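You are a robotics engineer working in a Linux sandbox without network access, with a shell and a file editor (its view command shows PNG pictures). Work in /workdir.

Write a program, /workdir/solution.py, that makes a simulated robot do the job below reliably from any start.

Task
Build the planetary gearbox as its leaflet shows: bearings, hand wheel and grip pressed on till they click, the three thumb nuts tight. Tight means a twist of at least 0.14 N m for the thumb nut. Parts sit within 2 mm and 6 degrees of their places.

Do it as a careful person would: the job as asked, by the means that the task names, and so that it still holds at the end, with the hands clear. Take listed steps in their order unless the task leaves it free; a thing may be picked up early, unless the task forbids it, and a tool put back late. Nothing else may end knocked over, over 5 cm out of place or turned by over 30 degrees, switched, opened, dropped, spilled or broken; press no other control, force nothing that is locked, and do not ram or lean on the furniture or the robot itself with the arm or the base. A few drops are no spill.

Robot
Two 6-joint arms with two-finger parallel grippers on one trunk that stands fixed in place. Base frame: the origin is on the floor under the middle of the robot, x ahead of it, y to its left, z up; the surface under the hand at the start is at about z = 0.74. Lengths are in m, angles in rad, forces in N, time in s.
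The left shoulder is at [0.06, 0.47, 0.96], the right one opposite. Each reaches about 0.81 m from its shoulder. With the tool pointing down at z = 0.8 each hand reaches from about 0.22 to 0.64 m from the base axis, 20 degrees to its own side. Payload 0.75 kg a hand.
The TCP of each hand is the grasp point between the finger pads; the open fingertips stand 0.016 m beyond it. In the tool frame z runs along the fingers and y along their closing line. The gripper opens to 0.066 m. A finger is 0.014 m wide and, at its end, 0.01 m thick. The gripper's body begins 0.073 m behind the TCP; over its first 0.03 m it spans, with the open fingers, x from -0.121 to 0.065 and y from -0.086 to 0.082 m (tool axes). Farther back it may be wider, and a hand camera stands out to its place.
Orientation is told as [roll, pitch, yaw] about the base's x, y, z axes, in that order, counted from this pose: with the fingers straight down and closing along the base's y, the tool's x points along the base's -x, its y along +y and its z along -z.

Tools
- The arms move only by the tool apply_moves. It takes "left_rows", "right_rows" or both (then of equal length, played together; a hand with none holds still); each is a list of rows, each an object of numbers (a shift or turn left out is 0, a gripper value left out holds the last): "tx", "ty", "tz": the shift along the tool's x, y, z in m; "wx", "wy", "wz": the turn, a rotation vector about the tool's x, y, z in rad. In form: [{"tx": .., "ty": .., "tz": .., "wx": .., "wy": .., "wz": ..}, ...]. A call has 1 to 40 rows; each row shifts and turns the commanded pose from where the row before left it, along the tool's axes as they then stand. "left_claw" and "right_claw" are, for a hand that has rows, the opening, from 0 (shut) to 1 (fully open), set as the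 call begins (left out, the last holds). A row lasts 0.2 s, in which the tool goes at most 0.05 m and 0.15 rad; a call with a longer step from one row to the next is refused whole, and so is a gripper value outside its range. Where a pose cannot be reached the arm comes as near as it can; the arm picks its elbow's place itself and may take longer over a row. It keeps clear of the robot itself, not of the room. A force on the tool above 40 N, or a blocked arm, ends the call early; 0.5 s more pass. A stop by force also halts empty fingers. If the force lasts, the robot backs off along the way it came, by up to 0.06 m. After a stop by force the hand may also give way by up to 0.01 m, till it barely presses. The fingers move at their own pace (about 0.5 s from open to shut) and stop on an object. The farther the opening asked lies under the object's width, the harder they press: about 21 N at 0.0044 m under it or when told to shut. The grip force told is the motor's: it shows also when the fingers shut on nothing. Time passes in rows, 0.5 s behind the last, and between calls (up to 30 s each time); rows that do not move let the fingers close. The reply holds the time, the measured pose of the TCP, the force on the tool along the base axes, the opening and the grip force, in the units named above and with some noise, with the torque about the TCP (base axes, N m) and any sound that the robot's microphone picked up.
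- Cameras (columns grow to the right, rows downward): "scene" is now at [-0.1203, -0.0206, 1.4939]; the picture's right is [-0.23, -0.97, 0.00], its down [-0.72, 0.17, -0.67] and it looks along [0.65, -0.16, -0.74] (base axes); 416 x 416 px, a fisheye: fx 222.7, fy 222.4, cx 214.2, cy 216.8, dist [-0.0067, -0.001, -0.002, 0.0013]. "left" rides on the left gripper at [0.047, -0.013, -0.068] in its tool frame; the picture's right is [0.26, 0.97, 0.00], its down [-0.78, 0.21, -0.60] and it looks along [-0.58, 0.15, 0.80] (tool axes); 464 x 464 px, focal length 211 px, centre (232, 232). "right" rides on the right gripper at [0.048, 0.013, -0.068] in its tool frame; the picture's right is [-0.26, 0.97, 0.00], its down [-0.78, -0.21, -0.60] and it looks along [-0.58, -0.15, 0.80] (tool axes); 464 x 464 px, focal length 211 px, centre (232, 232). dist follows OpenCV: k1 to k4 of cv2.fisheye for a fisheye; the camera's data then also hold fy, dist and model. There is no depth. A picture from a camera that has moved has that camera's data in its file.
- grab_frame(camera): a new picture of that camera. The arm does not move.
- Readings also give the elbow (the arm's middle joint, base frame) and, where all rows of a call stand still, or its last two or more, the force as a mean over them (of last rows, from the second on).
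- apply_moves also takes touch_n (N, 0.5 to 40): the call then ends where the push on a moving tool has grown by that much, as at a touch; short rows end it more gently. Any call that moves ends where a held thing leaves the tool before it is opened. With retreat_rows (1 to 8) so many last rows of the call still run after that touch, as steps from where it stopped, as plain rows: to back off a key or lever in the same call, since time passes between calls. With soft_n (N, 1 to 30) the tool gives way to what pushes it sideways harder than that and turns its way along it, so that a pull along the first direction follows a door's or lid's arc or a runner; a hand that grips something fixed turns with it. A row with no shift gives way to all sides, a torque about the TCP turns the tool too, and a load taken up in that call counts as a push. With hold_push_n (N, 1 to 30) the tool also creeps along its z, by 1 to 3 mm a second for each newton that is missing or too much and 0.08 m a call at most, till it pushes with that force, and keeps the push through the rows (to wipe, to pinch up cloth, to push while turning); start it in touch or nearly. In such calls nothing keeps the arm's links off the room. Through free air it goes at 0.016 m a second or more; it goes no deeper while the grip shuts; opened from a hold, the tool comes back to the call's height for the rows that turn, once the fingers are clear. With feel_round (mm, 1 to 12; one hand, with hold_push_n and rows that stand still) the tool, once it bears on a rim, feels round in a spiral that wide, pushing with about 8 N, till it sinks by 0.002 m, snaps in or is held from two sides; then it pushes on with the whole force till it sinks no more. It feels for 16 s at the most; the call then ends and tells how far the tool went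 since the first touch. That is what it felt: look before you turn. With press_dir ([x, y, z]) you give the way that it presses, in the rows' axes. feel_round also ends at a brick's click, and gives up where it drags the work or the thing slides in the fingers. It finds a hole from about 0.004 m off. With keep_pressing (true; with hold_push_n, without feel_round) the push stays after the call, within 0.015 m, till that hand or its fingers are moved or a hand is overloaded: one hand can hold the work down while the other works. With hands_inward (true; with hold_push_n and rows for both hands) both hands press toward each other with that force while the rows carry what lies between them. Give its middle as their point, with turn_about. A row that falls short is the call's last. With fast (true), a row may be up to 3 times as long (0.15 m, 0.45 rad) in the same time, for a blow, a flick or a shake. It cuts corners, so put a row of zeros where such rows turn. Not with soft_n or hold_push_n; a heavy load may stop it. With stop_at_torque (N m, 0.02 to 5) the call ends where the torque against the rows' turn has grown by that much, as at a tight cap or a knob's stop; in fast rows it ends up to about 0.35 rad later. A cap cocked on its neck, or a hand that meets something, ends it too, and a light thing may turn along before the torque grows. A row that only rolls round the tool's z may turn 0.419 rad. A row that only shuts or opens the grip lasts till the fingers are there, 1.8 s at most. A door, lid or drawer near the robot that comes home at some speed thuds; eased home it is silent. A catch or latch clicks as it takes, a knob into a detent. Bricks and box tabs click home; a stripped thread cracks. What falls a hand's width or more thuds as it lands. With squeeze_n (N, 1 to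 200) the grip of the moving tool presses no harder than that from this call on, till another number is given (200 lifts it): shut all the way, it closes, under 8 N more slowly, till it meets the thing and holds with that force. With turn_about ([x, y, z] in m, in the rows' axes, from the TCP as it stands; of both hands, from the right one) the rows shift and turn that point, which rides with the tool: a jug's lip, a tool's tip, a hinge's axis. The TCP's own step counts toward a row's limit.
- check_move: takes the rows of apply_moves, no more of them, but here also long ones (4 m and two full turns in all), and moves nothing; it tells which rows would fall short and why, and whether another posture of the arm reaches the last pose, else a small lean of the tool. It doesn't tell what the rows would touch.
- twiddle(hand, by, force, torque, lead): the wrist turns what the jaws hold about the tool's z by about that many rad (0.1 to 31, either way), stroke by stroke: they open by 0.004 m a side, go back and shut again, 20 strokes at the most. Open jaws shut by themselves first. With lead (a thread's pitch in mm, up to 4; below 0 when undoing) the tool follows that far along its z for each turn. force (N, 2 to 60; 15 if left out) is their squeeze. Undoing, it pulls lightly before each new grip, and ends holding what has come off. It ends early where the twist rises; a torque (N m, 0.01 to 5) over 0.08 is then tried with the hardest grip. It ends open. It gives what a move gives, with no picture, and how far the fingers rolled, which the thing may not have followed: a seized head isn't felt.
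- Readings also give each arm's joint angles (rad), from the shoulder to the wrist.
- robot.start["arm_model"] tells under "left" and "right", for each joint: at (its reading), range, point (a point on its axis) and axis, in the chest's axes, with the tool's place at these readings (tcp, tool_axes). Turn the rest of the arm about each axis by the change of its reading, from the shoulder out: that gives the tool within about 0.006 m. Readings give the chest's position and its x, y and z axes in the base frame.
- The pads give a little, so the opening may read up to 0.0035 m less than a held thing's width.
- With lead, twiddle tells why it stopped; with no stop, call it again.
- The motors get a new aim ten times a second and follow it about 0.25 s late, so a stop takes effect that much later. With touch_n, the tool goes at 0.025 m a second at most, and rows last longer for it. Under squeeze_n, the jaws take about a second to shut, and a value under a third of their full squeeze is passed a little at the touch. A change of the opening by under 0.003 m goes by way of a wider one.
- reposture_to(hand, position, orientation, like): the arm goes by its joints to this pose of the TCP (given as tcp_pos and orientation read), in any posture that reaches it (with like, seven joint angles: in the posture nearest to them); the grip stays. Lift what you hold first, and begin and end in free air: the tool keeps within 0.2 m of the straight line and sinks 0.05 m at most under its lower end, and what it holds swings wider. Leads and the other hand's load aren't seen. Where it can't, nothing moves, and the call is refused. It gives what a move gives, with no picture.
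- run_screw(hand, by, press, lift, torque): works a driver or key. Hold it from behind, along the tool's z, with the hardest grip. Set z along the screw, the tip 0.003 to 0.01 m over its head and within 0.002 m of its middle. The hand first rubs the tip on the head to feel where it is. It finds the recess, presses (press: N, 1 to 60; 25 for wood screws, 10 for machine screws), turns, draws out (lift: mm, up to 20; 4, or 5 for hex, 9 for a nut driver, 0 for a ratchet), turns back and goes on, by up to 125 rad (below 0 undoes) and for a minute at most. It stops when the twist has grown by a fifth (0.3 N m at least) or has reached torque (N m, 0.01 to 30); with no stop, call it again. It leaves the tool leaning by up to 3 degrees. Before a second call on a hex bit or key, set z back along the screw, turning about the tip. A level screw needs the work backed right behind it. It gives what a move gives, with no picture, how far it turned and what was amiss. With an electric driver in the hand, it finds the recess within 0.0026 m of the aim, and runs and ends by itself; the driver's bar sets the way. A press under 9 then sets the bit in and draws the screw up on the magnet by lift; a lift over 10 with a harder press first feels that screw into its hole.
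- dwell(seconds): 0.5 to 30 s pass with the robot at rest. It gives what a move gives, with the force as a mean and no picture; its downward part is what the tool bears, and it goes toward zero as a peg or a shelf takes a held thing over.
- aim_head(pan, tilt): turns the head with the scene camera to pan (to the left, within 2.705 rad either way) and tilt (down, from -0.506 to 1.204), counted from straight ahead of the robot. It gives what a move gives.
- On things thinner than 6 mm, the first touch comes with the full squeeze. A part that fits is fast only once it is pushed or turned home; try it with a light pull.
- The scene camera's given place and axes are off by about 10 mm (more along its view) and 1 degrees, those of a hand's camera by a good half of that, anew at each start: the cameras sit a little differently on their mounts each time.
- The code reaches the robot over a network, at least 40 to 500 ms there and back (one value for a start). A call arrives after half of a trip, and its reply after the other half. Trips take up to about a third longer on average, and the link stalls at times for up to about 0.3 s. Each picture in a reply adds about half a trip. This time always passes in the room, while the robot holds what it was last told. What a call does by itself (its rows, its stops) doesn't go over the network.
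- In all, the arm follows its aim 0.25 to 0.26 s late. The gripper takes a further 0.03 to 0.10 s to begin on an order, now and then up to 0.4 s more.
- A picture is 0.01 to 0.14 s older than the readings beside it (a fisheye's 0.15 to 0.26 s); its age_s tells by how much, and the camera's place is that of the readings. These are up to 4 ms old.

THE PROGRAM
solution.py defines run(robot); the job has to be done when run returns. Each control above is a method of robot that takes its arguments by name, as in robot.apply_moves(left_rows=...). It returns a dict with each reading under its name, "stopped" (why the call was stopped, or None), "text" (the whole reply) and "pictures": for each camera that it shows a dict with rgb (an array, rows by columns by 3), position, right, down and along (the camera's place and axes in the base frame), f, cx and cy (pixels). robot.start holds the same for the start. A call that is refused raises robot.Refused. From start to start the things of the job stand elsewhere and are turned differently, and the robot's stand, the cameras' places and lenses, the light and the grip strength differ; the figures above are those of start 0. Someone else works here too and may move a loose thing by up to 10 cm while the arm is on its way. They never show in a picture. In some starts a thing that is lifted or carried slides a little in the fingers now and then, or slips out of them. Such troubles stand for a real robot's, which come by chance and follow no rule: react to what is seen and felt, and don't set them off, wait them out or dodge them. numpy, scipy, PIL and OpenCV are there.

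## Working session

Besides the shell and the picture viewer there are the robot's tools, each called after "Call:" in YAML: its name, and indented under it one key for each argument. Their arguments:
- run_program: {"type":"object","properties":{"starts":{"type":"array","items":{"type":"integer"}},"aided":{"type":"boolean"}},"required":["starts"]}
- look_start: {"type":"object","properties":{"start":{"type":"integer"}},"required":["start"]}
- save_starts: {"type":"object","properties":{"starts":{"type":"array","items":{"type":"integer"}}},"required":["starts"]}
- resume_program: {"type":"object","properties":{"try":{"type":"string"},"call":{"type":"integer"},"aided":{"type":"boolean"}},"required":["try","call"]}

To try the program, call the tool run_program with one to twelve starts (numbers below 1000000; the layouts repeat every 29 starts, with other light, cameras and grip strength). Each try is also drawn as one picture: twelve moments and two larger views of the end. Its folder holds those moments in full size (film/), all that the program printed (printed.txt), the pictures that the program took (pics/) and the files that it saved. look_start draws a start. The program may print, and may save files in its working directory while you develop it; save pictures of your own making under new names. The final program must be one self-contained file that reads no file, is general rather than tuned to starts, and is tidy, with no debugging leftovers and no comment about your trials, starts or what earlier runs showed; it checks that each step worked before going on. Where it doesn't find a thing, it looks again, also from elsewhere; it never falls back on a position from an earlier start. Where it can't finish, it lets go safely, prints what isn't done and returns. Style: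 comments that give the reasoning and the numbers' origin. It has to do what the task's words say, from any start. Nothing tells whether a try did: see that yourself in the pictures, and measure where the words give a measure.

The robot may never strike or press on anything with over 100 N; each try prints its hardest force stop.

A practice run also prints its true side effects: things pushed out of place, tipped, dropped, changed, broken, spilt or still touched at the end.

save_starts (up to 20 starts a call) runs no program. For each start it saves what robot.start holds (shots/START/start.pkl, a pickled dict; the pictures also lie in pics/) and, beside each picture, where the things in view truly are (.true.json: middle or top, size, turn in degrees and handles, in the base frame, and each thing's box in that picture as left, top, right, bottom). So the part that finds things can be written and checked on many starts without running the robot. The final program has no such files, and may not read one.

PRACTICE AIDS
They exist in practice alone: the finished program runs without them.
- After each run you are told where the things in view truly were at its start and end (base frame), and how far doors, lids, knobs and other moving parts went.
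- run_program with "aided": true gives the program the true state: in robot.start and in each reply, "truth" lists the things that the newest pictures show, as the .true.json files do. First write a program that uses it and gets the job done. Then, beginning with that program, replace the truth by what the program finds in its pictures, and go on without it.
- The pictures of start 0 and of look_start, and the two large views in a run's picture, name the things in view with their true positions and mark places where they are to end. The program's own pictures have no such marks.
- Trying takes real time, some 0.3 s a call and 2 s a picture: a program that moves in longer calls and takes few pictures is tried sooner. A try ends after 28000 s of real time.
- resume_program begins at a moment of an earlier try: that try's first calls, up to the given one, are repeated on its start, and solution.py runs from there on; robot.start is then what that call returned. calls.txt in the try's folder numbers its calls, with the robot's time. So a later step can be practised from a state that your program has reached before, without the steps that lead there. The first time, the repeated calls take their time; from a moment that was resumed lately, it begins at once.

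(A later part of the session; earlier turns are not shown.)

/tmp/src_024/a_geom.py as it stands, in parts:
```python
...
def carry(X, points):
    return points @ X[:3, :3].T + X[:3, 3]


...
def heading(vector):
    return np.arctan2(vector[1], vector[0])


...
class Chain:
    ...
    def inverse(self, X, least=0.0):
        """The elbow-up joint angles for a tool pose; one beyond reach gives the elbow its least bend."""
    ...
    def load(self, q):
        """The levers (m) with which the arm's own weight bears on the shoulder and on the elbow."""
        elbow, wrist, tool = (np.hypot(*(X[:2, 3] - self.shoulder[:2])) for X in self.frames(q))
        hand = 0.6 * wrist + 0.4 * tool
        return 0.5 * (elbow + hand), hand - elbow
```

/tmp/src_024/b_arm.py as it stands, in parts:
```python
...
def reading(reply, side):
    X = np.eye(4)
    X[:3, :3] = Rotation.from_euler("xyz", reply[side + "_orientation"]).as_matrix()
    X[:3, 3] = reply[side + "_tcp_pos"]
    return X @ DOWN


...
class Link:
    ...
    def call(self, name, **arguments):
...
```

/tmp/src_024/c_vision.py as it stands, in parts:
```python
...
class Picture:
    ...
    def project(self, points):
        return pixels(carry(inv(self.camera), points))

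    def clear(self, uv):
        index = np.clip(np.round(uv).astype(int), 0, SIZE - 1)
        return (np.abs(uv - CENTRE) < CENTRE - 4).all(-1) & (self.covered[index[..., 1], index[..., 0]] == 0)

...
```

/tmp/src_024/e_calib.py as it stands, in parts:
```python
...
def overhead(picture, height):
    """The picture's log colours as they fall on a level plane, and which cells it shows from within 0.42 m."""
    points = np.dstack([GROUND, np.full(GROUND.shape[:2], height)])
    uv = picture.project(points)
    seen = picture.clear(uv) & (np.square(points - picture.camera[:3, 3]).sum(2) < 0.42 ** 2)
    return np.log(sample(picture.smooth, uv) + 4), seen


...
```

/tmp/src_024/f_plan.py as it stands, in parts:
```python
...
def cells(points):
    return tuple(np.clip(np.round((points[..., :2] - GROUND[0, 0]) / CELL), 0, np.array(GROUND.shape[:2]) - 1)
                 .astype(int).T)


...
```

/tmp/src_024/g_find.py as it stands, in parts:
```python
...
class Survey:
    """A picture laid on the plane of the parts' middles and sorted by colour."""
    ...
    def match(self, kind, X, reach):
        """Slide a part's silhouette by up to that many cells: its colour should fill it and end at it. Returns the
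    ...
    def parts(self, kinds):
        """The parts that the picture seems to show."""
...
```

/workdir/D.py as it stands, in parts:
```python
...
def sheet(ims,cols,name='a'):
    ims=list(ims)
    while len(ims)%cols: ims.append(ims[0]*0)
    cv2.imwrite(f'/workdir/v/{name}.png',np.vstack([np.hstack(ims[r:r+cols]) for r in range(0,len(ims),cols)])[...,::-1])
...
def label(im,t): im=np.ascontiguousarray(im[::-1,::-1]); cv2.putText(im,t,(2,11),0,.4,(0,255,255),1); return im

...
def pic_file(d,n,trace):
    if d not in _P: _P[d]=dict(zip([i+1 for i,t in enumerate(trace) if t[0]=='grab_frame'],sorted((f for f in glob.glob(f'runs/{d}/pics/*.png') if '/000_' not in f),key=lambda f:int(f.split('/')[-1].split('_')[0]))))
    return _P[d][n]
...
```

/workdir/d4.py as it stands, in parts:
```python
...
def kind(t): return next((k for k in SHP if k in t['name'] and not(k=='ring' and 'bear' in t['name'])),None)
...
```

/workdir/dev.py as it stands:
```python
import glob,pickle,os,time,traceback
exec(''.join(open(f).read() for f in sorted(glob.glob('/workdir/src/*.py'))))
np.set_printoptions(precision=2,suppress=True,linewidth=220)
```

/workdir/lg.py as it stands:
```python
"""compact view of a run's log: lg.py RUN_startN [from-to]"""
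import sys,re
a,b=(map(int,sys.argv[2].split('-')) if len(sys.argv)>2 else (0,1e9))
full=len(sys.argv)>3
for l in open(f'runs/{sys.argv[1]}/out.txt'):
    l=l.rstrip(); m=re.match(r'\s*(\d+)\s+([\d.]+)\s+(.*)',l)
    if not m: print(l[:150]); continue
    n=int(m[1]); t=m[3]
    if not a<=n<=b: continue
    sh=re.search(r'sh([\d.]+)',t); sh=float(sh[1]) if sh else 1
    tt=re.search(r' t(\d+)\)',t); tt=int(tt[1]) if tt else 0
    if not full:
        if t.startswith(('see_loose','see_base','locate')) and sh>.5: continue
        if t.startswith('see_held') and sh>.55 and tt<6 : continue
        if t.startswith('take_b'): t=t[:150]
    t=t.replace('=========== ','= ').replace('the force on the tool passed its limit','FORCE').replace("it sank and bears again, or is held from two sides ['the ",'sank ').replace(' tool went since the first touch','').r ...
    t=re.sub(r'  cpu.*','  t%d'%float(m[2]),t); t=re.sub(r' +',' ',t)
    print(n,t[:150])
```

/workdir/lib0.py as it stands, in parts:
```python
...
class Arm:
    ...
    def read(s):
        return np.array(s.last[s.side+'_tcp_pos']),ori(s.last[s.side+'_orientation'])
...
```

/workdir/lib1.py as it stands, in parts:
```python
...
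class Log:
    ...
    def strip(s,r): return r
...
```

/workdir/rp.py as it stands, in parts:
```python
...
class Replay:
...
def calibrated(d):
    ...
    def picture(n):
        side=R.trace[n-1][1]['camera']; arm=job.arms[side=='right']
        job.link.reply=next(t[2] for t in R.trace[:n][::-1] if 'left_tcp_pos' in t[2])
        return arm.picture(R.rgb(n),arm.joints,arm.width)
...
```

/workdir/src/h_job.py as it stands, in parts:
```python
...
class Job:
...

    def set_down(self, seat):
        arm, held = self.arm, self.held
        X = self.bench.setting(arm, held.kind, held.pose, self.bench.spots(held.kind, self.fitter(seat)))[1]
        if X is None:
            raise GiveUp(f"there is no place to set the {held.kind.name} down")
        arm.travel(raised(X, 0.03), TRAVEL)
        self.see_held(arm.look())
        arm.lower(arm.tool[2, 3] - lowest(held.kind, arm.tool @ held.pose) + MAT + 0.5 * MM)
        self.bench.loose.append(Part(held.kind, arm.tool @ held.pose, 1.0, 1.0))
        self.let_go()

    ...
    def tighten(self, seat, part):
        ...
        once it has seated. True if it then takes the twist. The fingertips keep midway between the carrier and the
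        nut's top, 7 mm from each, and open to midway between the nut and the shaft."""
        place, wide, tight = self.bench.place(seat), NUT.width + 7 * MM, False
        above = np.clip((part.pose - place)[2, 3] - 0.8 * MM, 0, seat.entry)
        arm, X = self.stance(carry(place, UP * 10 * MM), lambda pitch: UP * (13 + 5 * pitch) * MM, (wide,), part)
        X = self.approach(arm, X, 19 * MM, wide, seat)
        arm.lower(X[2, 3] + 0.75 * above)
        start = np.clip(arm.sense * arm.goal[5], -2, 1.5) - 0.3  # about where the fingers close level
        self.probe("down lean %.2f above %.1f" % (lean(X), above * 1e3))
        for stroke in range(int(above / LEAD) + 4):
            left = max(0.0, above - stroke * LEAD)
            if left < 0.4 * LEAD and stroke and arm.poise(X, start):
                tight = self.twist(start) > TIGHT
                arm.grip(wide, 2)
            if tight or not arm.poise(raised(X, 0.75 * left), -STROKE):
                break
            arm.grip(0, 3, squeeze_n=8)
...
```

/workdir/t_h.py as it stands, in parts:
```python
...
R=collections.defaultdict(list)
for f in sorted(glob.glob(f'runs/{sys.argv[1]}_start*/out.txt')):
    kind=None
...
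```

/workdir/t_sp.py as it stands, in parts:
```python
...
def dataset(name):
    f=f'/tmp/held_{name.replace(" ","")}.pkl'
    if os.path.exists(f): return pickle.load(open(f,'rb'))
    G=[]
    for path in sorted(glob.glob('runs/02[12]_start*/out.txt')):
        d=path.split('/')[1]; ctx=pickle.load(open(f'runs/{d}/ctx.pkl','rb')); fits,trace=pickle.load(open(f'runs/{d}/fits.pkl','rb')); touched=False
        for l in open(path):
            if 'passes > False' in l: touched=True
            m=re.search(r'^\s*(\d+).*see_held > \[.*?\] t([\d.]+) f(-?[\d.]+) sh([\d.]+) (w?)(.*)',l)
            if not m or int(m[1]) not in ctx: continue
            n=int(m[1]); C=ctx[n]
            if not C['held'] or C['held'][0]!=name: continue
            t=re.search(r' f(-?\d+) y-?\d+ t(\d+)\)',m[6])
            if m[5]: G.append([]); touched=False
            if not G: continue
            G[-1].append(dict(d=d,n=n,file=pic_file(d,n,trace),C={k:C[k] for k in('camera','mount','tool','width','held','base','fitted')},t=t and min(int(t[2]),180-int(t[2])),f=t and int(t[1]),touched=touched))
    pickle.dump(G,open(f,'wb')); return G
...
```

Call:
run_program:
  starts: [30,33,34,35,38,43,48,32,39,46,66,44]
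  aided: true

```text
start 30: the program ran to its end; ended at 1860 s after 1127 calls; force stops 1, the hardest at 43 N; side effects: none; picture: runs/024_start30/film.png
truly, at the start (base frame, m): gearbox base middle [0.348, 0.022, 0.778], turned 83.0 degrees; sun gear middle [0.312, 0.276, 0.782], turned -4.0 degrees; planet gear middle [0.284, -0.167, 0.755], turned -148.0 degrees; planet gear middle [0.448, -0.36, 0.751], turned -63.0 degrees; planet gear middle [0.373, -0.351, 0.753], turned 96.0 degrees; ring gear middle [0.532, 0.245, 0.755], turned -157.0 degrees; three-armed carrier middle [0.514, -0.093, 0.753], turned 78.0 degrees; spacer middle [0.349, -0.252, 0.756], turned 152.0 degrees; spacer middle [0.555, 0.068, 0.756], turned -107.0 degrees; spacer middle [0.339, -0.188, 0.756], turned -73.0 degrees; ball bearing middle [0.41, -0.12, 0.758], turned -90.0 degrees; ball bearing middle [0.41, -0.176, 0.758], turned -90.0 degrees; ball bearing middle [0.41, -0.232, 0.758], turned -90.0 degrees; ball bearing middle [0.41, -0.288, 0.758], turned -90.0 degrees; thumb nut middle [0.548, 0.008, 0.755], turned 84.0 degrees; thumb nut middle [0.283, 0.35, 0.755], turned -92.0 degrees
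truly, at the end (base frame, m): gearbox base middle [0.346, 0.025, 0.778], turned 79.0 degrees; sun gear middle [0.346, 0.025, 0.794], turned -47.0 degrees; planet gear middle [0.309, 0.032, 0.767], turned 1.0 degrees; planet gear middle [0.37, 0.053, 0.767], turned -94.0 degrees; ring gear middle [0.346, 0.025, 0.767], turned -108.0 degrees; three-armed carrier middle [0.349, 0.016, 0.796], turned -161.0 degrees; spacer middle [0.309, 0.032, 0.783], turned 158.0 degrees; spacer middle [0.37, 0.053, 0.783], turned -33.0 degrees; ball bearing middle [0.309, 0.032, 0.772], turned -37.0 degrees; ball bearing middle [0.37, 0.053, 0.772], turned -34.0 degrees; thumb nut middle [0.358, -0.011, 0.809], turned 171.0 degrees; thumb nut middle [0.37, 0.053, 0.809], turned -62.0 degrees; thumb nut middle [0.309, 0.032, 0.808], turned -3.0 degrees; hand wheel middle [0.346, 0.025, 0.83], turned -130.0 degrees; crank grip middle [0.334, 0.011, 0.842], turned -156.0 degrees

start 33: the program ran to its end; ended at 2107 s after 1460 calls; force stops 0; side effects: none; picture: runs/024_start33/film.png
truly, at the start (base frame, m): gearbox base middle [0.435, 0.055, 0.778], turned -90.0 degrees; sun gear middle [0.44, 0.205, 0.782], turned -70.0 degrees; planet gear middle [0.638, -0.227, 0.755], turned 124.0 degrees; planet gear middle [0.408, -0.307, 0.752], turned 167.0 degrees; planet gear middle [0.326, -0.252, 0.754], turned 161.0 degrees; ring gear middle [0.57, 0.306, 0.755], turned 10.0 degrees; three-armed carrier middle [0.632, 0.073, 0.753], turned 94.0 degrees; spacer middle [0.314, 0.038, 0.747], turned 86.0 degrees; spacer middle [0.526, -0.087, 0.756], turned 40.0 degrees; spacer middle [0.419, -0.392, 0.748], turned 1.0 degrees; ball bearing middle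 [0.46, -0.07, 0.758], turned -90.0 degrees; ball bearing middle [0.46, -0.126, 0.758], turned -90.0 degrees; ball bearing middle [0.46, -0.182, 0.758], turned -90.0 degrees; ball bearing middle [0.46, -0.238, 0.758], turned -90.0 degrees; thumb nut middle [0.425, 0.375, 0.755], turned 12.0 degrees; thumb nut middle [0.346, 0.273, 0.755], turned -13.0 degrees
truly, at the end (base frame, m): gearbox base middle [0.413, 0.08, 0.778], turned -79.0 degrees; sun gear middle [0.413, 0.08, 0.794], turned -91.0 degrees; planet gear middle [0.4, 0.045, 0.767], turned 162.0 degrees; planet gear middle [0.388, 0.108, 0.767], turned -32.0 degrees; ring gear middle [0.413, 0.081, 0.767], turned -7.0 degrees; three-armed carrier middle [0.422, 0.082, 0.796], turned -79.0 degrees; hand wheel middle [0.45, 0.305, 0.759], turned -90.0 degrees

start 34: the program ran to its end; ended at 259 s after 186 calls; force stops 0; side effects: none; picture: runs/024_start34/film.png
truly, at the start (base frame, m): gearbox base middle [0.338, 0.007, 0.778], turned 86.0 degrees; sun gear middle [0.299, 0.331, 0.782], turned -160.0 degrees; planet gear middle [0.495, 0.067, 0.755], turned 84.0 degrees; planet gear middle [0.341, -0.351, 0.753], turned 12.0 degrees; planet gear middle [0.566, -0.188, 0.755], turned 68.0 degrees; ring gear middle [0.52, 0.269, 0.755], turned -173.0 degrees; three-armed carrier middle [0.312, 0.178, 0.753], turned 179.0 degrees; spacer middle [0.537, -0.357, 0.747], turned 177.0 degrees; spacer middle [0.262, -0.241, 0.748], turned -57.0 degrees; spacer middle [0.3, -0.23, 0.756], turned -12.0 degrees; ball bearing middle [0.41, -0.12, 0.758], turned -90.0 degrees; ball bearing middle [0.41, -0.176, 0.758], turned -90.0 degrees; ball bearing middle [0.41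, -0.232, 0.758], turned -90.0 degrees; ball bearing middle [0.41, -0.288, 0.758], turned -90.0 degrees; thumb nut middle [0.395, 0.137, 0.755], turned -14.0 degrees; thumb nut middle [0.397, 0.249, 0.755], turned -46.0 degrees
truly, at the end (base frame, m): gearbox base middle [0.338, 0.007, 0.778], turned 86.0 degrees; sun gear middle [0.299, 0.331, 0.782], turned -160.0 degrees; planet gear middle [0.495, 0.067, 0.755], turned 84.0 degrees; planet gear middle [0.341, -0.351, 0.753], turned 12.0 degrees; planet gear middle [0.566, -0.188, 0.755], turned 68.0 degrees; ring gear middle [0.52, 0.269, 0.755], turned -173.0 degrees; three-armed carrier middle [0.312, 0.178, 0.753], turned 179.0 degrees; spacer middle [0.537, -0.357, 0.747], turned 177.0 degrees; spacer middle [0.515, -0.044, 0.756], turned 52.0 degrees; ball bearing middle [0.41, -0.12, 0.758], turned -90.0 degrees; ball bearing middle [0.41, -0.176, 0.758], turned -90.0 degrees; ball bearing middle [0.41, -0.232, 0.758], turned -90.0 degrees; ball bearing middle [0.41, -0.288, 0.758], turned -90.0 degrees; hand wheel middle [0.585, 0.095, 0.759], turned -149.0 degrees; crank grip middle [0.468, -0.343, 0.76], turned 156.0 degrees

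start 35: the program ran to its end; ended at 1824 s after 1232 calls; force stops 0; side effects: none; picture: runs/024_start35/film.png
truly, at the start (base frame, m): gearbox base middle [0.34, 0.083, 0.778], turned -74.0 degrees; sun gear middle [0.555, -0.145, 0.782], turned -48.0 degrees; planet gear middle [0.27, -0.195, 0.752], turned -37.0 degrees; planet gear middle [0.27, -0.054, 0.752], turned 89.0 degrees; planet gear middle [0.346, -0.352, 0.753], turned 165.0 degrees; ring gear middle [0.537, 0.221, 0.755], turned -99.0 degrees; three-armed carrier middle [0.539, 0.005, 0.753], turned -90.0 degrees; spacer middle [0.57, 0.086, 0.756], turned 97.0 degrees; spacer middle [0.617, -0.168, 0.748], turned -6.0 degrees; spacer middle [0.444, -0.363, 0.748], turned 19.0 degrees; ball bearing middle [0.41, -0.12, 0.758], turned -90.0 degrees; ball bearing middle [0.41, -0.176, 0.758], turned -90.0 degrees; ball bearing middle [0.41, -0.232, 0.758], turned -90.0 degrees; ball bearing middle [0.41, -0.288, 0.758], turned -90.0 degrees; thumb nut middle [0.519, 0.095, 0.755], turned -108.0 degrees; thumb nut middle [0.319, 0.352, 0.755], turned -28.0 degrees
truly, at the end (base frame, m): gearbox base middle [0.336, 0.083, 0.778], turned -78.0 degrees; sun gear middle [0.336, 0.083, 0.794], turned -8.0 degrees; planet gear middle [0.311, 0.111, 0.767], turned -91.0 degrees; planet gear middle [0.373, 0.091, 0.767], turned 54.0 degrees; planet gear middle [0.324, 0.048, 0.767], turned -67.0 degrees; ring gear middle [0.336, 0.084, 0.767], turned -123.0 degrees; three-armed carrier middle [0.345, 0.085, 0.796], turned -78.0 degrees; spacer middle [0.373, 0.091, 0.783], turned 40.0 degrees; spacer middle [0.324, 0.048, 0.783], turned 121.0 degrees; ball bearing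 middle [0.373, 0.091, 0.772], turned -98.0 degrees; ball bearing middle [0.311, 0.112, 0.772], turned -89.0 degrees; ball bearing middle [0.324, 0.048, 0.772], turned -76.0 degrees; thumb nut middle [0.324, 0.048, 0.808], turned -70.0 degrees; thumb nut middle [0.373, 0.091, 0.808], turned 52.0 degrees; thumb nut middle [0.311, 0.111, 0.809], turned 162.0 degrees; hand wheel middle [0.336, 0.083, 0.83], turned 77.0 degrees

start 38: the program ran to its end; ended at 2105 s after 1273 calls; force stops 0; side effects: none; picture: runs/024_start38/film.png
truly, at the start (base frame, m): gearbox base middle [0.391, 0.02, 0.778], turned -89.0 degrees; sun gear middle [0.306, 0.206, 0.782], turned -39.0 degrees; planet gear middle [0.498, -0.247, 0.755], turned 59.0 degrees; planet gear middle [0.279, -0.036, 0.752], turned 174.0 degrees; planet gear middle [0.577, -0.191, 0.755], turned 110.0 degrees; ring gear middle [0.524, 0.223, 0.755], turned -89.0 degrees; three-armed carrier middle [0.546, 0.023, 0.753], turned -89.0 degrees; spacer middle [0.304, -0.176, 0.756], turned 140.0 degrees; spacer middle [0.451, -0.407, 0.748], turned -140.0 degrees; spacer middle [0.624, -0.045, 0.747], turned 87.0 degrees; spacer middle [0.569, -0.248, 0.756], turned 126.0 degrees; ball bearing middle [0.419, -0.105, 0.758], turned -89.0 degrees; ball bearing middle [0.42, -0.161, 0.758], turned -89.0 degrees; ball bearing middle [0.422, -0.217, 0.758], turned -89.0 degrees; ball bearing middle [0.423, -0.273, 0.758], turned -89.0 degrees; thumb nut middle [0.561, 0.097, 0.755], turned -52.0 degrees
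truly, at the end (base frame, m): gearbox base middle [0.379, 0.049, 0.778], turned -78.0 degrees; sun gear middle [0.379, 0.049, 0.794], turned -50.0 degrees; planet gear middle [0.354, 0.077, 0.767], turned 121.0 degrees; planet gear middle [0.367, 0.013, 0.767], turned 144.0 degrees; planet gear middle [0.416, 0.057, 0.767], turned 147.0 degrees; ring gear middle [0.378, 0.05, 0.767], turned -107.0 degrees; three-armed carrier middle [0.388, 0.051, 0.796], turned -78.0 degrees; spacer middle [0.367, 0.013, 0.783], turned 91.0 degrees; ball bearing middle [0.416, 0.057, 0.772], turned -81.0 degrees; ball bearing middle [0.354, 0.077, 0.772], turned -81.0 degrees; ball bearing middle [0.367, 0.013, 0.772], turned 0.0 degrees; thumb nut middle [0.368, 0.013, 0.809], turned -19.0 degrees; thumb nut middle [0.354, 0.077, 0.809], turned -134.0 degrees; thumb nut middle [0.416, 0.057, 0.809], turned -128.0 degrees; hand wheel middle [0.379, 0.049, 0.83], turned -140.0 degrees; crank grip middle [0.365, 0.037, 0.842], turned -103.0 degrees

start 43: the program ran to its end; ended at 2559 s after 1462 calls; force stops 0; side effects: none; picture: runs/024_start43/film.png
truly, at the start (base frame, m): gearbox base middle [0.435, 0.155, 0.778], turned -90.0 degrees; sun gear middle [0.56, 0.247, 0.782], turned -153.0 degrees; planet gear middle [0.599, 0.068, 0.755], turned -132.0 degrees; planet gear middle [0.459, -0.266, 0.747], turned -27.0 degrees; planet gear middle [0.628, -0.126, 0.755], turned 127.0 degrees; ring gear middle [0.573, 0.453, 0.755], turned 104.0 degrees; three-armed carrier middle [0.589, 0.155, 0.753], turned -90.0 degrees; spacer middle [0.517, -0.183, 0.756], turned 20.0 degrees; spacer middle [0.331, 0.195, 0.756], turned -17.0 degrees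; spacer middle [0.319, -0.112, 0.748], turned 140.0 degrees; spacer middle [0.567, -0.041, 0.756], turned -113.0 degrees; ball bearing middle [0.46, -0.026, 0.758], turned -90.0 degrees; ball bearing middle [0.46, -0.082, 0.758], turned -90.0 degrees; ball bearing middle [0.46, -0.138, 0.758], turned -90.0 degrees; thumb nut middle [0.362, 0.522, 0.752], turned 5.0 degrees; thumb nut middle [0.319, 0.288, 0.748], turned 32.0 degrees
truly, at the end (base frame, m): gearbox base middle [0.433, 0.154, 0.778], turned -93.0 degrees; sun gear middle [0.433, 0.154, 0.794], turned -158.0 degrees; planet gear middle [0.47, 0.152, 0.767], turned -138.0 degrees; planet gear middle [0.412, 0.123, 0.767], turned 29.0 degrees; planet gear middle [0.415, 0.188, 0.767], turned 150.0 degrees; ring gear middle [0.432, 0.154, 0.767], turned 28.0 degrees; three-armed carrier middle [0.442, 0.154, 0.796], turned -92.0 degrees; spacer middle [0.412, 0.123, 0.783], turned -124.0 degrees; ball bearing middle [0.412, 0.123, 0.772], turned -102.0 degrees; ball bearing middle [0.415, 0.188, 0.772], turned -90.0 degrees; thumb nut middle [0.415, 0.188, 0.809], turned -62.0 degrees; thumb nut middle [0.412, 0.123, 0.808], turned 57.0 degrees; thumb nut middle [0.47, 0.152, 0.808], turned -110.0 degrees; hand wheel middle [0.433, 0.154, 0.83], turned 108.0 degrees; crank grip middle [0.427, 0.171, 0.842], turned 115.0 degrees; gearbox kit board middle [0.49, 0.155, 0.749], turned -90.0 degrees

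start 48: the program ran to its end; ended at 1783 s after 1140 calls; force stops 0; side effects: none; picture: runs/024_start48/film.png
truly, at the start (base frame, m): gearbox base middle [0.435, 0.055, 0.778], turned -90.0 degrees; sun gear middle [0.331, 0.274, 0.782], turned 99.0 degrees; planet gear middle [0.595, -0.218, 0.755], turned -177.0 degrees; planet gear middle [0.406, -0.332, 0.747], turned 21.0 degrees; planet gear middle [0.593, -0.3, 0.754], turned -40.0 degrees; ring gear middle [0.599, 0.227, 0.755], turned 101.0 degrees; three-armed carrier middle [0.579, 0.049, 0.753], turned 29.0 degrees; spacer middle [0.313, -0.034, 0.748], turned 47.0 degrees; spacer middle [0.331, -0.193, 0.756], turned 25.0 degrees; spacer middle [0.578, -0.036, 0.756], turned 10.0 degrees; ball bearing middle [0.46, -0.07, 0.758], turned -90.0 degrees; ball bearing middle [0.46, -0.126, 0.758], turned -90.0 degrees; ball bearing middle [0.46, -0.182, 0.758], turned -90.0 degrees; ball bearing middle [0.46, -0.238, 0.758], turned -90.0 degrees; thumb nut middle [0.321, 0.047, 0.748], turned 39.0 degrees; hand wheel middle [0.348, 0.345, 0.759], turned 1.0 degrees
truly, at the end (base frame, m): gearbox base middle [0.416, 0.08, 0.778], turned -85.0 degrees; sun gear middle [0.416, 0.08, 0.794], turned 43.0 degrees; planet gear middle [0.453, 0.083, 0.767], turned -129.0 degrees; planet gear middle [0.4, 0.046, 0.767], turned 87.0 degrees; planet gear middle [0.394, 0.111, 0.767], turned -80.0 degrees; ring gear middle [0.416, 0.08, 0.767], turned 44.0 degrees; three-armed carrier middle [0.411, 0.088, 0.796], turned 35.0 degrees; spacer middle [0.4, 0.047, 0.783], turned -111.0 degrees; ball bearing middle [0.4, 0.046, 0.772], turned -51.0 degrees; ball bearing middle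 [0.394, 0.111, 0.772], turned -87.0 degrees; thumb nut middle [0.453, 0.083, 0.809], turned 55.0 degrees; thumb nut middle [0.4, 0.046, 0.809], turned 31.0 degrees; thumb nut middle [0.394, 0.111, 0.809], turned -89.0 degrees; hand wheel middle [0.416, 0.08, 0.83], turned -40.0 degrees

start 32: the program ran to its end; ended at 2612 s after 1670 calls; force stops 0; side effects: none; picture: runs/024_start32/film.png
truly, at the start (base frame, m): gearbox base middle [0.385, 0.005, 0.778], turned -90.0 degrees; sun gear middle [0.264, 0.121, 0.778], turned 146.0 degrees; planet gear middle [0.555, -0.35, 0.754], turned -109.0 degrees; planet gear middle [0.279, -0.356, 0.752], turned -171.0 degrees; planet gear middle [0.498, -0.221, 0.755], turned 77.0 degrees; ring gear middle [0.552, 0.245, 0.755], turned -100.0 degrees; three-armed carrier middle [0.553, 0.049, 0.753], turned -103.0 degrees; spacer middle [0.556, -0.221, 0.756], turned -93.0 degrees; spacer middle [0.553, -0.29, 0.756], turned -75.0 degrees; spacer middle [0.478, -0.156, 0.756], turned -96.0 degrees; spacer middle [0.263, -0.292, 0.747], turned 93.0 degrees; ball bearing middle [0.41, -0.12, 0.758], turned -90.0 degrees; ball bearing middle [0.41, -0.176, 0.758], turned -90.0 degrees; ball bearing middle [0.41, -0.232, 0.758], turned -90.0 degrees; ball bearing middle [0.41, -0.288, 0.758], turned -90.0 degrees; thumb nut middle [0.373, 0.333, 0.755], turned -158.0 degrees
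truly, at the end (base frame, m): gearbox base middle [0.365, 0.035, 0.778], turned -92.0 degrees; ring gear middle [0.365, 0.036, 0.767], turned -155.0 degrees; three-armed carrier middle [0.374, 0.035, 0.796], turned -92.0 degrees; hand wheel middle [0.365, 0.035, 0.83], turned 66.0 degrees; crank grip middle [0.372, 0.051, 0.842], turned -118.0 degrees

start 39: the program ran to its end; ended at 1708 s after 1169 calls; force stops 3, the hardest at 40 N; side effects: none; picture: runs/024_start39/film.png
truly, at the start (base frame, m): gearbox base middle [0.392, -0.004, 0.778], turned -91.0 degrees; sun gear middle [0.327, 0.361, 0.779], turned -8.0 degrees; planet gear middle [0.598, -0.13, 0.755], turned -19.0 degrees; planet gear middle [0.274, -0.225, 0.752], turned -81.0 degrees; planet gear middle [0.53, -0.258, 0.755], turned -64.0 degrees; ring gear middle [0.513, 0.196, 0.755], turned -171.0 degrees; three-armed carrier middle [0.548, -0.027, 0.753], turned -91.0 degrees; spacer middle [0.26, -0.106, 0.748], turned 21.0 degrees; spacer middle [0.303, 0.106, 0.756], turned 177.0 degrees; spacer middle [0.584, -0.303, 0.756], turned 103.0 degrees; spacer middle [0.53, -0.189, 0.756], turned 7.0 degrees; ball bearing middle [0.415, -0.129, 0.758], turned -91.0 degrees; ball bearing middle [0.415, -0.185, 0.758], turned -91.0 degrees; ball bearing middle [0.414, -0.241, 0.758], turned -91.0 degrees; thumb nut middle [0.356, -0.107, 0.755], turned -173.0 degrees; thumb nut middle [0.388, 0.332, 0.755], turned 61.0 degrees
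truly, at the end (base frame, m): gearbox base middle [0.379, 0.026, 0.778], turned -105.0 degrees; sun gear middle [0.379, 0.025, 0.794], turned -67.0 degrees; planet gear middle [0.353, -0.001, 0.767], turned -13.0 degrees; planet gear middle [0.37, 0.062, 0.767], turned -60.0 degrees; ring gear middle [0.379, 0.026, 0.767], turned 149.0 degrees; three-armed carrier middle [0.389, 0.023, 0.796], turned -105.0 degrees; spacer middle [0.352, -0.001, 0.783], turned 34.0 degrees; ball bearing middle [0.37, 0.062, 0.772], turned -110.0 degrees; ball bearing middle [0.352, -0.001, 0.772], turned -117.0 degrees; thumb nut middle [0.353, -0.001, 0.809], turned -66.0 degrees; thumb nut middle [0.37, 0.062, 0.809], turned 121.0 degrees; thumb nut middle [0.415, 0.016, 0.809], turned -165.0 degrees; hand wheel middle [0.379, 0.026, 0.83], turned -154.0 degrees; crank grip middle [0.363, 0.018, 0.842], turned 144.0 degrees

start 46: the program ran to its end; ended at 2207 s after 1494 calls; force stops 2, the hardest at 40 N; side effects: none; picture: runs/024_start46/film.png
truly, at the start (base frame, m): gearbox base middle [0.447, 0.038, 0.778], turned 85.0 degrees; sun gear middle [0.508, 0.379, 0.782], turned 33.0 degrees; planet gear middle [0.599, -0.277, 0.755], turned -9.0 degrees; planet gear middle [0.336, -0.2, 0.755], turned -123.0 degrees; planet gear middle [0.568, -0.137, 0.755], turned -3.0 degrees; ring gear middle [0.572, 0.255, 0.755], turned -90.0 degrees; three-armed carrier middle [0.611, -0.029, 0.753], turned 75.0 degrees; spacer middle [0.668, 0.206, 0.748], turned -121.0 degrees; spacer middle [0.312, 0.082, 0.747], turned -84.0 degrees; spacer middle [0.636, -0.166, 0.756], turned 50.0 degrees; spacer middle [0.369, -0.282, 0.756], turned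 -129.0 degrees; ball bearing middle [0.46, -0.07, 0.758], turned -90.0 degrees; ball bearing middle [0.46, -0.126, 0.758], turned -90.0 degrees; ball bearing middle [0.46, -0.182, 0.758], turned -90.0 degrees; ball bearing middle [0.46, -0.238, 0.758], turned -90.0 degrees; thumb nut middle [0.333, 0.267, 0.755], turned 91.0 degrees
truly, at the end (base frame, m): gearbox base middle [0.429, 0.061, 0.778], turned 65.0 degrees; sun gear middle [0.429, 0.061, 0.794], turned -42.0 degrees; planet gear middle [0.432, 0.023, 0.767], turned 62.0 degrees; planet gear middle [0.395, 0.077, 0.767], turned 159.0 degrees; planet gear middle [0.46, 0.082, 0.767], turned 38.0 degrees; ring gear middle [0.429, 0.061, 0.767], turned -57.0 degrees; three-armed carrier middle [0.43, 0.051, 0.796], turned -175.0 degrees; ball bearing middle [0.46, 0.082, 0.772], turned -52.0 degrees; thumb nut middle [0.46, 0.082, 0.808], turned -108.0 degrees; thumb nut middle [0.432, 0.023, 0.809], turned -16.0 degrees; thumb nut middle [0.395, 0.077, 0.808], turned 51.0 degrees; hand wheel middle [0.429, 0.061, 0.83], turned -34.0 degrees; crank grip middle [0.444, 0.051, 0.842], turned 7.0 degrees

start 66: the program ran to its end; ended at 1658 s after 1142 calls; force stops 2, the hardest at 40 N; side effects: none; picture: runs/024_start66/film.png
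truly, at the start (base frame, m): gearbox base middle [0.394, -0.003, 0.778], turned -90.0 degrees; sun gear middle [0.335, 0.123, 0.782], turned -4.0 degrees; planet gear middle [0.45, -0.366, 0.752], turned -5.0 degrees; planet gear middle [0.33, -0.366, 0.752], turned 30.0 degrees; planet gear middle [0.553, -0.309, 0.755], turned -11.0 degrees; ring gear middle [0.547, 0.204, 0.755], turned -78.0 degrees; three-armed carrier middle [0.568, -0.056, 0.753], turned -171.0 degrees; spacer middle [0.265, -0.225, 0.748], turned 12.0 degrees; spacer middle [0.404, -0.345, 0.756], turned -28.0 degrees; spacer middle [0.308, -0.309, 0.756], turned 111.0 degrees; spacer middle [0.263, -0.281, 0.748], turned 108.0 degrees; ball bearing middle [0.42, -0.128, 0.758], turned -90.0 degrees; ball bearing middle [0.42, -0.184, 0.758], turned -90.0 degrees; ball bearing middle [0.42, -0.24, 0.758], turned -90.0 degrees; ball bearing middle [0.421, -0.296, 0.758], turned -90.0 degrees; thumb nut middle [0.27, 0.205, 0.747], turned -95.0 degrees
truly, at the end (base frame, m): gearbox base middle [0.394, -0.002, 0.778], turned -90.0 degrees; sun gear middle [0.395, -0.002, 0.794], turned -22.0 degrees; planet gear middle [0.376, -0.035, 0.767], turned 140.0 degrees; planet gear middle [0.432, -0.002, 0.767], turned -123.0 degrees; planet gear middle [0.376, 0.031, 0.767], turned 69.0 degrees; ring gear middle [0.394, -0.002, 0.767], turned -101.0 degrees; three-armed carrier middle [0.39, 0.006, 0.796], turned 31.0 degrees; spacer middle [0.376, -0.034, 0.783], turned 147.0 degrees; ball bearing middle [0.376, 0.03, 0.772], turned -54.0 degrees; ball bearing middle [0.376, -0.035, 0.772], turned -68.0 degrees; thumb nut middle [0.432, -0.002, 0.809], turned -20.0 degrees; thumb nut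 middle [0.375, 0.03, 0.809], turned -149.0 degrees; thumb nut middle [0.376, -0.035, 0.809], turned 156.0 degrees; hand wheel middle [0.394, -0.002, 0.83], turned -118.0 degrees; crank grip middle [0.386, -0.018, 0.842], turned -147.0 degrees

start 44: the program ran to its end; ended at 2193 s after 1641 calls; force stops 2, the hardest at 40 N; side effects: none; picture: runs/024_start44/film.png
truly, at the start (base frame, m): gearbox base middle [0.385, 0.205, 0.778], turned -90.0 degrees; sun gear middle [0.287, 0.538, 0.782], turned -102.0 degrees; planet gear middle [0.511, -0.006, 0.755], turned -147.0 degrees; planet gear middle [0.604, 0.007, 0.754], turned 4.0 degrees; planet gear middle [0.297, -0.015, 0.755], turned 8.0 degrees; ring gear middle [0.529, 0.462, 0.755], turned 117.0 degrees; three-armed carrier middle [0.539, 0.205, 0.753], turned -90.0 degrees; spacer middle [0.624, 0.09, 0.748], turned -110.0 degrees; spacer middle [0.574, 0.127, 0.756], turned 17.0 degrees; spacer middle [0.286, -0.164, 0.748], turned -139.0 degrees; spacer middle [0.382, -0.137, 0.756], turned 111.0 degrees; ball bearing middle [0.41, 0.08, 0.758], turned -90.0 degrees; ball bearing middle [0.41, 0.024, 0.758], turned -90.0 degrees; ball bearing middle [0.41, -0.032, 0.758], turned -90.0 degrees; ball bearing middle [0.41, -0.088, 0.758], turned -90.0 degrees; thumb nut middle [0.505, 0.287, 0.755], turned -78.0 degrees
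truly, at the end (base frame, m): gearbox base middle [0.385, 0.205, 0.778], turned -90.0 degrees; sun gear middle [0.287, 0.538, 0.782], turned -102.0 degrees; planet gear middle [0.511, -0.006, 0.755], turned -147.0 degrees; planet gear middle [0.604, 0.007, 0.754], turned 4.0 degrees; planet gear middle [0.297, -0.015, 0.755], turned 8.0 degrees; ring gear middle [0.529, 0.462, 0.755], turned 117.0 degrees; three-armed carrier middle [0.539, 0.205, 0.753], turned -90.0 degrees; spacer middle [0.624, 0.09, 0.748], turned -110.0 degrees; spacer middle [0.574, 0.127, 0.756], turned 17.0 degrees; spacer middle [0.382, -0.137, 0.756], turned 111.0 degrees; ball bearing middle [0.41, -0.032, 0.758], turned -90.0 degrees; ball bearing middle [0.41, -0.088, 0.758], turned -90.0 degrees; hand wheel middle [0.364, 0.533, 0.759], turned -101.0 degrees; gearbox kit board middle [0.44, 0.205, 0.749], turned -90.0 degrees
```

```bash
cd /workdir; cat > sm.py <<'E'
"""one line per start: sm.py RUN"""
import sys,glob,re,collections
for f in sorted(glob.glob(f'runs/{sys.argv[1]}_start*/out.txt')):
    L=open(f).read().split('\n'); msgs=[]; last=''; n=0; cnt=collections.Counter()
    for l in L:
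        m=re.match(r'\s*(\d+)\s+([\d.]+)\s+(.*)',l)
        if m:
            n=int(m[1]); t=m[3]
            if t.startswith('build'): last=t.split()[2][:4]
            for k,s in (('gate','passes > False'),('poise','poise > False'),('tamp','tamp >'),('down','down lean'),('setd','set_down'),('search','search'),('left','held thing left'),('thud','thud')):
                if s in t: cnt[k]+=1
        elif l.strip(): msgs.append('%d:%s'%(n,l.replace('the ','')[:70]))
    print(f.split('/')[1][9:],dict(cnt),'|',L[-2].split('end')[-1]); 
    for m in msgs[:int(sys.argv[2]) if len(sys.argv)>2 else 8]: print('     ',m)
    if len(msgs)>8: print('      ...',len(msgs),msgs[-1])
E
python3 sm.py 024
```

```text
30 {'tamp': 6, 'gate': 2, 'down': 3, 'setd': 1} |  cpu 111 wall 2851
      302:right arm was stopped: stopped in row 10 (right hand): force on tool p
32 {'gate': 7, 'tamp': 4, 'down': 3, 'search': 6, 'setd': 1} |  cpu 187 wall 3616
      516:spacer is no longer where it was
      1259:fingers did not get down beside spacer
      1266:no hand can get at this spacer
33 {'setd': 5, 'gate': 8, 'tamp': 4, 'down': 3, 'search': 3} |  cpu 210 wall 3055
      1240:fingers did not get down beside spacer
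      1256:fingers did not get down beside spacer
      1457:Stopped: no spacer was found. Not fitted: spacer, hand wheel, grip
34 {'search': 2} |  cpu 58 wall 391
      126:Stopped: no sun gear was found. Not fitted: sun gear, planet gear, pla
35 {'gate': 3, 'setd': 3, 'tamp': 5, 'down': 3} |  cpu 135 wall 2834
      463:spacer is no longer where it was
38 {'setd': 3, 'gate': 1, 'tamp': 5, 'down': 3, 'search': 1} |  cpu 151 wall 3095
      148:planet gear is no longer where it was
      940:thumb nut is no longer where it was
39 {'setd': 2, 'tamp': 6, 'gate': 1, 'down': 3, 'search': 1} |  cpu 135 wall 2741
43 {'setd': 8, 'tamp': 4, 'left': 1, 'search': 2, 'gate': 5, 'down': 3} |  cpu 185 wall 3799
      485:left arm was stopped: stopped in row 12 (left hand): held thing left t
      564:ring gear is no longer where it was
44 {'search': 25} |  cpu 536 wall 2717
      140:no hand can get at this sun gear
      265:no hand can get at this sun gear
      332:no hand can get at this sun gear
      457:no hand can get at this sun gear
      578:no hand can get at this sun gear
      713:no hand can get at this sun gear
      834:no hand can get at this sun gear
      901:no hand can get at this sun gear
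      ... 15 1635:Stopped: sun gear could not be fitted. Not fitted: sun gear, planet ge
46 {'gate': 8, 'setd': 10, 'tamp': 5, 'down': 3, 'left': 2, 'search': 2} |  cpu 197 wall 3342
      208:planet gear could not be lined up
      1024:left arm was stopped: stopped in row 8 (left hand): held thing left to
      1103:left arm was stopped: stopped in row 7 (left hand): held thing left to
48 {'setd': 2, 'tamp': 5, 'gate': 4, 'down': 3} |  cpu 158 wall 2732
66 {'setd': 2, 'gate': 1, 'tamp': 4, 'down': 3, 'search': 1} |  cpu 123 wall 2703
```

```bash
cd /workdir; python3 lg.py 024_start34 0-200 1 | cut -c1-200 | head -20; python3 lg.py 024_start44 0-340 1 | grep -v '^no hand'| cut -c1-200 | head -14;  python3 lg.py 024_start33 1225-1460 1 | grep -v '^[a-zS]' | cut -c1-200 | head -40
```

```text
69 take_bearings base [333.4 7.8] 56, 27 loose: sun : plan:88,88,81 ball:96,92,92,91,61,59,59 ring:84 spac:90,89,85,46,46,45,40 carr:95 thum:96,92,53 han
69 drawing [0. 0. 0.]
69 draw_base [333.4 7.8] 56
69 build = sun gear t87
69 search
126 search
Stopped: no sun gear was found. Not fitted: sun gear, planet gear, planet gear, planet gear, ball bearing, ball bearing, ball bearing, ring gear, spac
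186 end cpu 58 wall 391
69 take_bearings base [392. 203.2] -0, 28 loose: sun :46 plan:88,87,83 ball:97,92,78,60,57,57,53 ring:87 spac:93,84,82,79,60,57,57 carr:93 thum:99,95,93 
69 drawing [0. 0. 0.]
69 draw_base [392. 203.2] -0
69 build = sun gear t89
76 locate [ 676.5 -100.4 764.8] t106 sh0.45 sc0.47 T(-)
76 search
140 locate [ 653.4 -102.9 763.3] t106 sh1.00 sc0.37 T(-)
140 recover
143 search
200 search
265 locate [ 657.1 -101.5 760.8] t106 sh0.95 sc0.46 T(-)
265 recover
268 ! stopped (right hand): FORCE at 40 N (the readings are fro ['stopped (right hand): FORCE at 40 N (the readings are from after the stop); the commande
268 search
1228 locate [312.4 41.1 745.9] t90 sh0.51 sc0.73 T(314,38 f-9 y86 t90)
1228 plan left lean0.85 z11.0 cpu5.7
1232 see_loose [311.4 39.7 746.5] t89 sh0.52
1235 see_loose [310.8 39.8 746.4] t90 sh0.67
1238 see_loose [310.8 39.7 746.5] t90 sh0.72
1239 ! ["left hand out of reach, approached as far as the arm can: row 3 (row 3: the arm would meet the robot's body; short by 0.005 m and 0.0 rad)"]
1240 ! ["left hand out of reach, approached as far as the arm can: row 1 (row 1: the arm would meet the robot's body; short by 0.007 m and 0.0 rad)"]
1240 recover
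1247 locate [328.2 40.8 745.7] t90 sh0.56 sc0.75 T(314,38 f-9 y86 t90)
1247 plan left lean0.80 z11.3 cpu5.9
1251 see_loose [327.3 38.7 746.6] t91 sh0.53
1254 see_loose [327.4 38.8 746.5] t90 sh0.70
1255 ! ["left hand out of reach, approached as far as the arm can: row 4 (row 4: the arm would meet the robot's body; short by 0.005 m and 0.0 rad)"]
1256 ! ["left hand out of reach, approached as far as the arm can: row 1 (row 1: the arm would meet the robot's body; short by 0.006 m and 0.0 rad)"]
1256 recover
1263 locate [288.7 -42.1 747.2] t90 sh0.22 sc0.46 T(-)
1267 locate [285.6 200.9 747. ] t90 sh0.19 sc0.42 T(-)
1275 locate [292.6 542.9 747.1] t90 sh0.27 sc0.47 T(-)
1279 locate [311.6 4.4 746.7] t90 sh0.10 sc0.41 T(314,38 f-9 y86 t90)
1283 locate [339.3 86.6 742.6] t18 sh0.29 sc0.50 T(314,38 f-9 y86 t90)
1283 search
1347 locate [283.3 324.6 747. ] t90 sh0.21 sc0.56 T(-)
1351 locate [284.2 231.9 747.6] t90 sh0.26 sc0.48 T(-)
1359 locate [314.3 -40. 746.8] t90 sh0.12 sc0.45 T(-)
1363 locate [291.9 548.2 747. ] t90 sh0.19 sc0.45 T(-)
1367 search
1428 locate [ 288.1 -244.5 746.3] t90 sh0.24 sc0.56 T(-)
1435 locate [307.5 279.1 746.5] t90 sh0.17 sc0.46 T(-)
1446 locate [ 304.6 -204.3 744.7] t90 sh0.22 sc0.47 T(-)
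1453 locate [282.9 400.6 747.2] t90 sh0.19 sc0.39 T(-)
1453 locate [299. 380. 747.] t90 sh0.16 sc0.38 T(-)
1457 locate [298.1 477.9 747.1] t90 sh0.18 sc0.38 T(-)
1460 end cpu 210 wall 3055
```

```bash
cd /workdir; cat rp.py | head -40; cat > t_m.py <<'E'
"""survey masks around a point: t_m.py RUN_startN x y call..."""
from rp import *
import sys
d=sys.argv[1]; x,y=map(float,sys.argv[2:4]); job,R,picture,order,later=calibrated(d); b=job.bench
print('mat',b.mat[:2,3],heading(b.mat[:,0]),'local',carry(inv(b.mat),np.array([x,y,MAT])))
fits,tr=pickle.load(open(f'runs/{d}/fits.pkl','rb')); ims=[]
for n,t in enumerate(tr,1):
    if t[0]!='grab_frame' or n>int(sys.argv[4]) or n<int(sys.argv[5] if len(sys.argv)>5 else 0): continue
    arm=[a for a in job.arms if a.side==t[1]['camera']][0]; r=[u[2] for u in tr[:n] if 'left_tcp_pos' in u[2]][-1]
    p=arm.picture(cv2.imread(pic_file(d,n,tr))[...,::-1].copy(),arm.inverse(reading(r,arm.side)),r[arm.side+'_grip_width'])
    P=np.array([x,y,MAT]); uv=p.project(P)
    if not p.clear(uv) or np.linalg.norm(P-p.camera[:3,3])>.36: continue
    v=Survey(p,b); i,j=cells(P); logs,_=overhead(p,v.HEIGHT); pad=lambda a:np.pad(a,((50,50),(50,50))+((0,0),)*(a.ndim-2))[i:i+100,j:j+100]
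    im=np.clip(np.exp(pad(logs)),0,255).astype(np.uint8); m=np.zeros_like(im); m[pad(v.seen)]=60; m[pad(b.label)]=(0,0,160); m[pad(v.masks['black'])]=(200,0,0); m[pad(v.masks['white'])]=255
    F=[q for q in v.parts([SUN,SPACER]) if np.hypot(*(q.middle-P)[:2])<.03]
    ims.append(label(cv2.resize(np.vstack([m,im]),None,fx=2,fy=2,interpolation=0),'%d %s'%(n,[(q.kind.name[:2],round(float(q.score),2)) for q in F])))
sheet(ims[:16],8)
E
python3 t_m.py 024_start34 0.299 0.331 130
```

```text
"""Replays a run's recorded replies through take_bearings; caches the calibration and the shots."""
from D import *
import dev
class Replay:
    class Refused(Exception): pass
    def __init__(s,d):
        s.d=d; s.fits,s.trace=pickle.load(open(f'runs/{d}/fits.pkl','rb')); s.n=0
        f=f'runs/{d}/start.pkl'
        s.start=pickle.load(open(f if os.path.exists(f) else f"shots/{d.split('start')[1]}/start.pkl",'rb'))
    def rgb(s,n): return cv2.imread(pic_file(s.d,n,s.trace))[...,::-1].copy()
    def __getattr__(s,name):
        def f(**k):
            s.n+=1; nm,kk,r=s.trace[s.n-1]; assert nm==name,(s.n,nm,name); r=dict(r,text='')
            if name=='grab_frame': r['pictures']={k['camera']:dict(rgb=s.rgb(s.n))}
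            return r
        return f
def calibrated(d):
    f=f'runs/{d}/cal.pkl'; R=Replay(d); job=dev.Job(R)
    if not os.path.exists(f):
        job.take_bearings(); pickle.dump(([(a.offsets,a.sag,a.mount) for a in job.arms],job.bench.base,job.bench.mat,R.n),open(f,'wb'))
    cal,base,mat,n0=pickle.load(open(f,'rb'))
    for a,c in zip(job.arms,cal): a.offsets,a.sag,a.mount=c
    job.bench=dev.Bench(); job.bench.base=base; job.bench.lay_out(mat)
    def picture(n):
        side=R.trace[n-1][1]['camera']; arm=job.arms[side=='right']
        job.link.reply=next(t[2] for t in R.trace[:n][::-1] if 'left_tcp_pos' in t[2])
        return arm.picture(R.rgb(n),arm.joints,arm.width)
    grabs=[i+1 for i,t in enumerate(R.trace) if t[0]=='grab_frame']
    first=[n for n in grabs if n<=n0]; order=first[8:][2::4]+first[:8]
    return job,R,picture,order,[n for n in grabs if n>n0]
mat [0.44 0.01] 0.00400000000000017 local [-0.14  0.32  0.  ]
```

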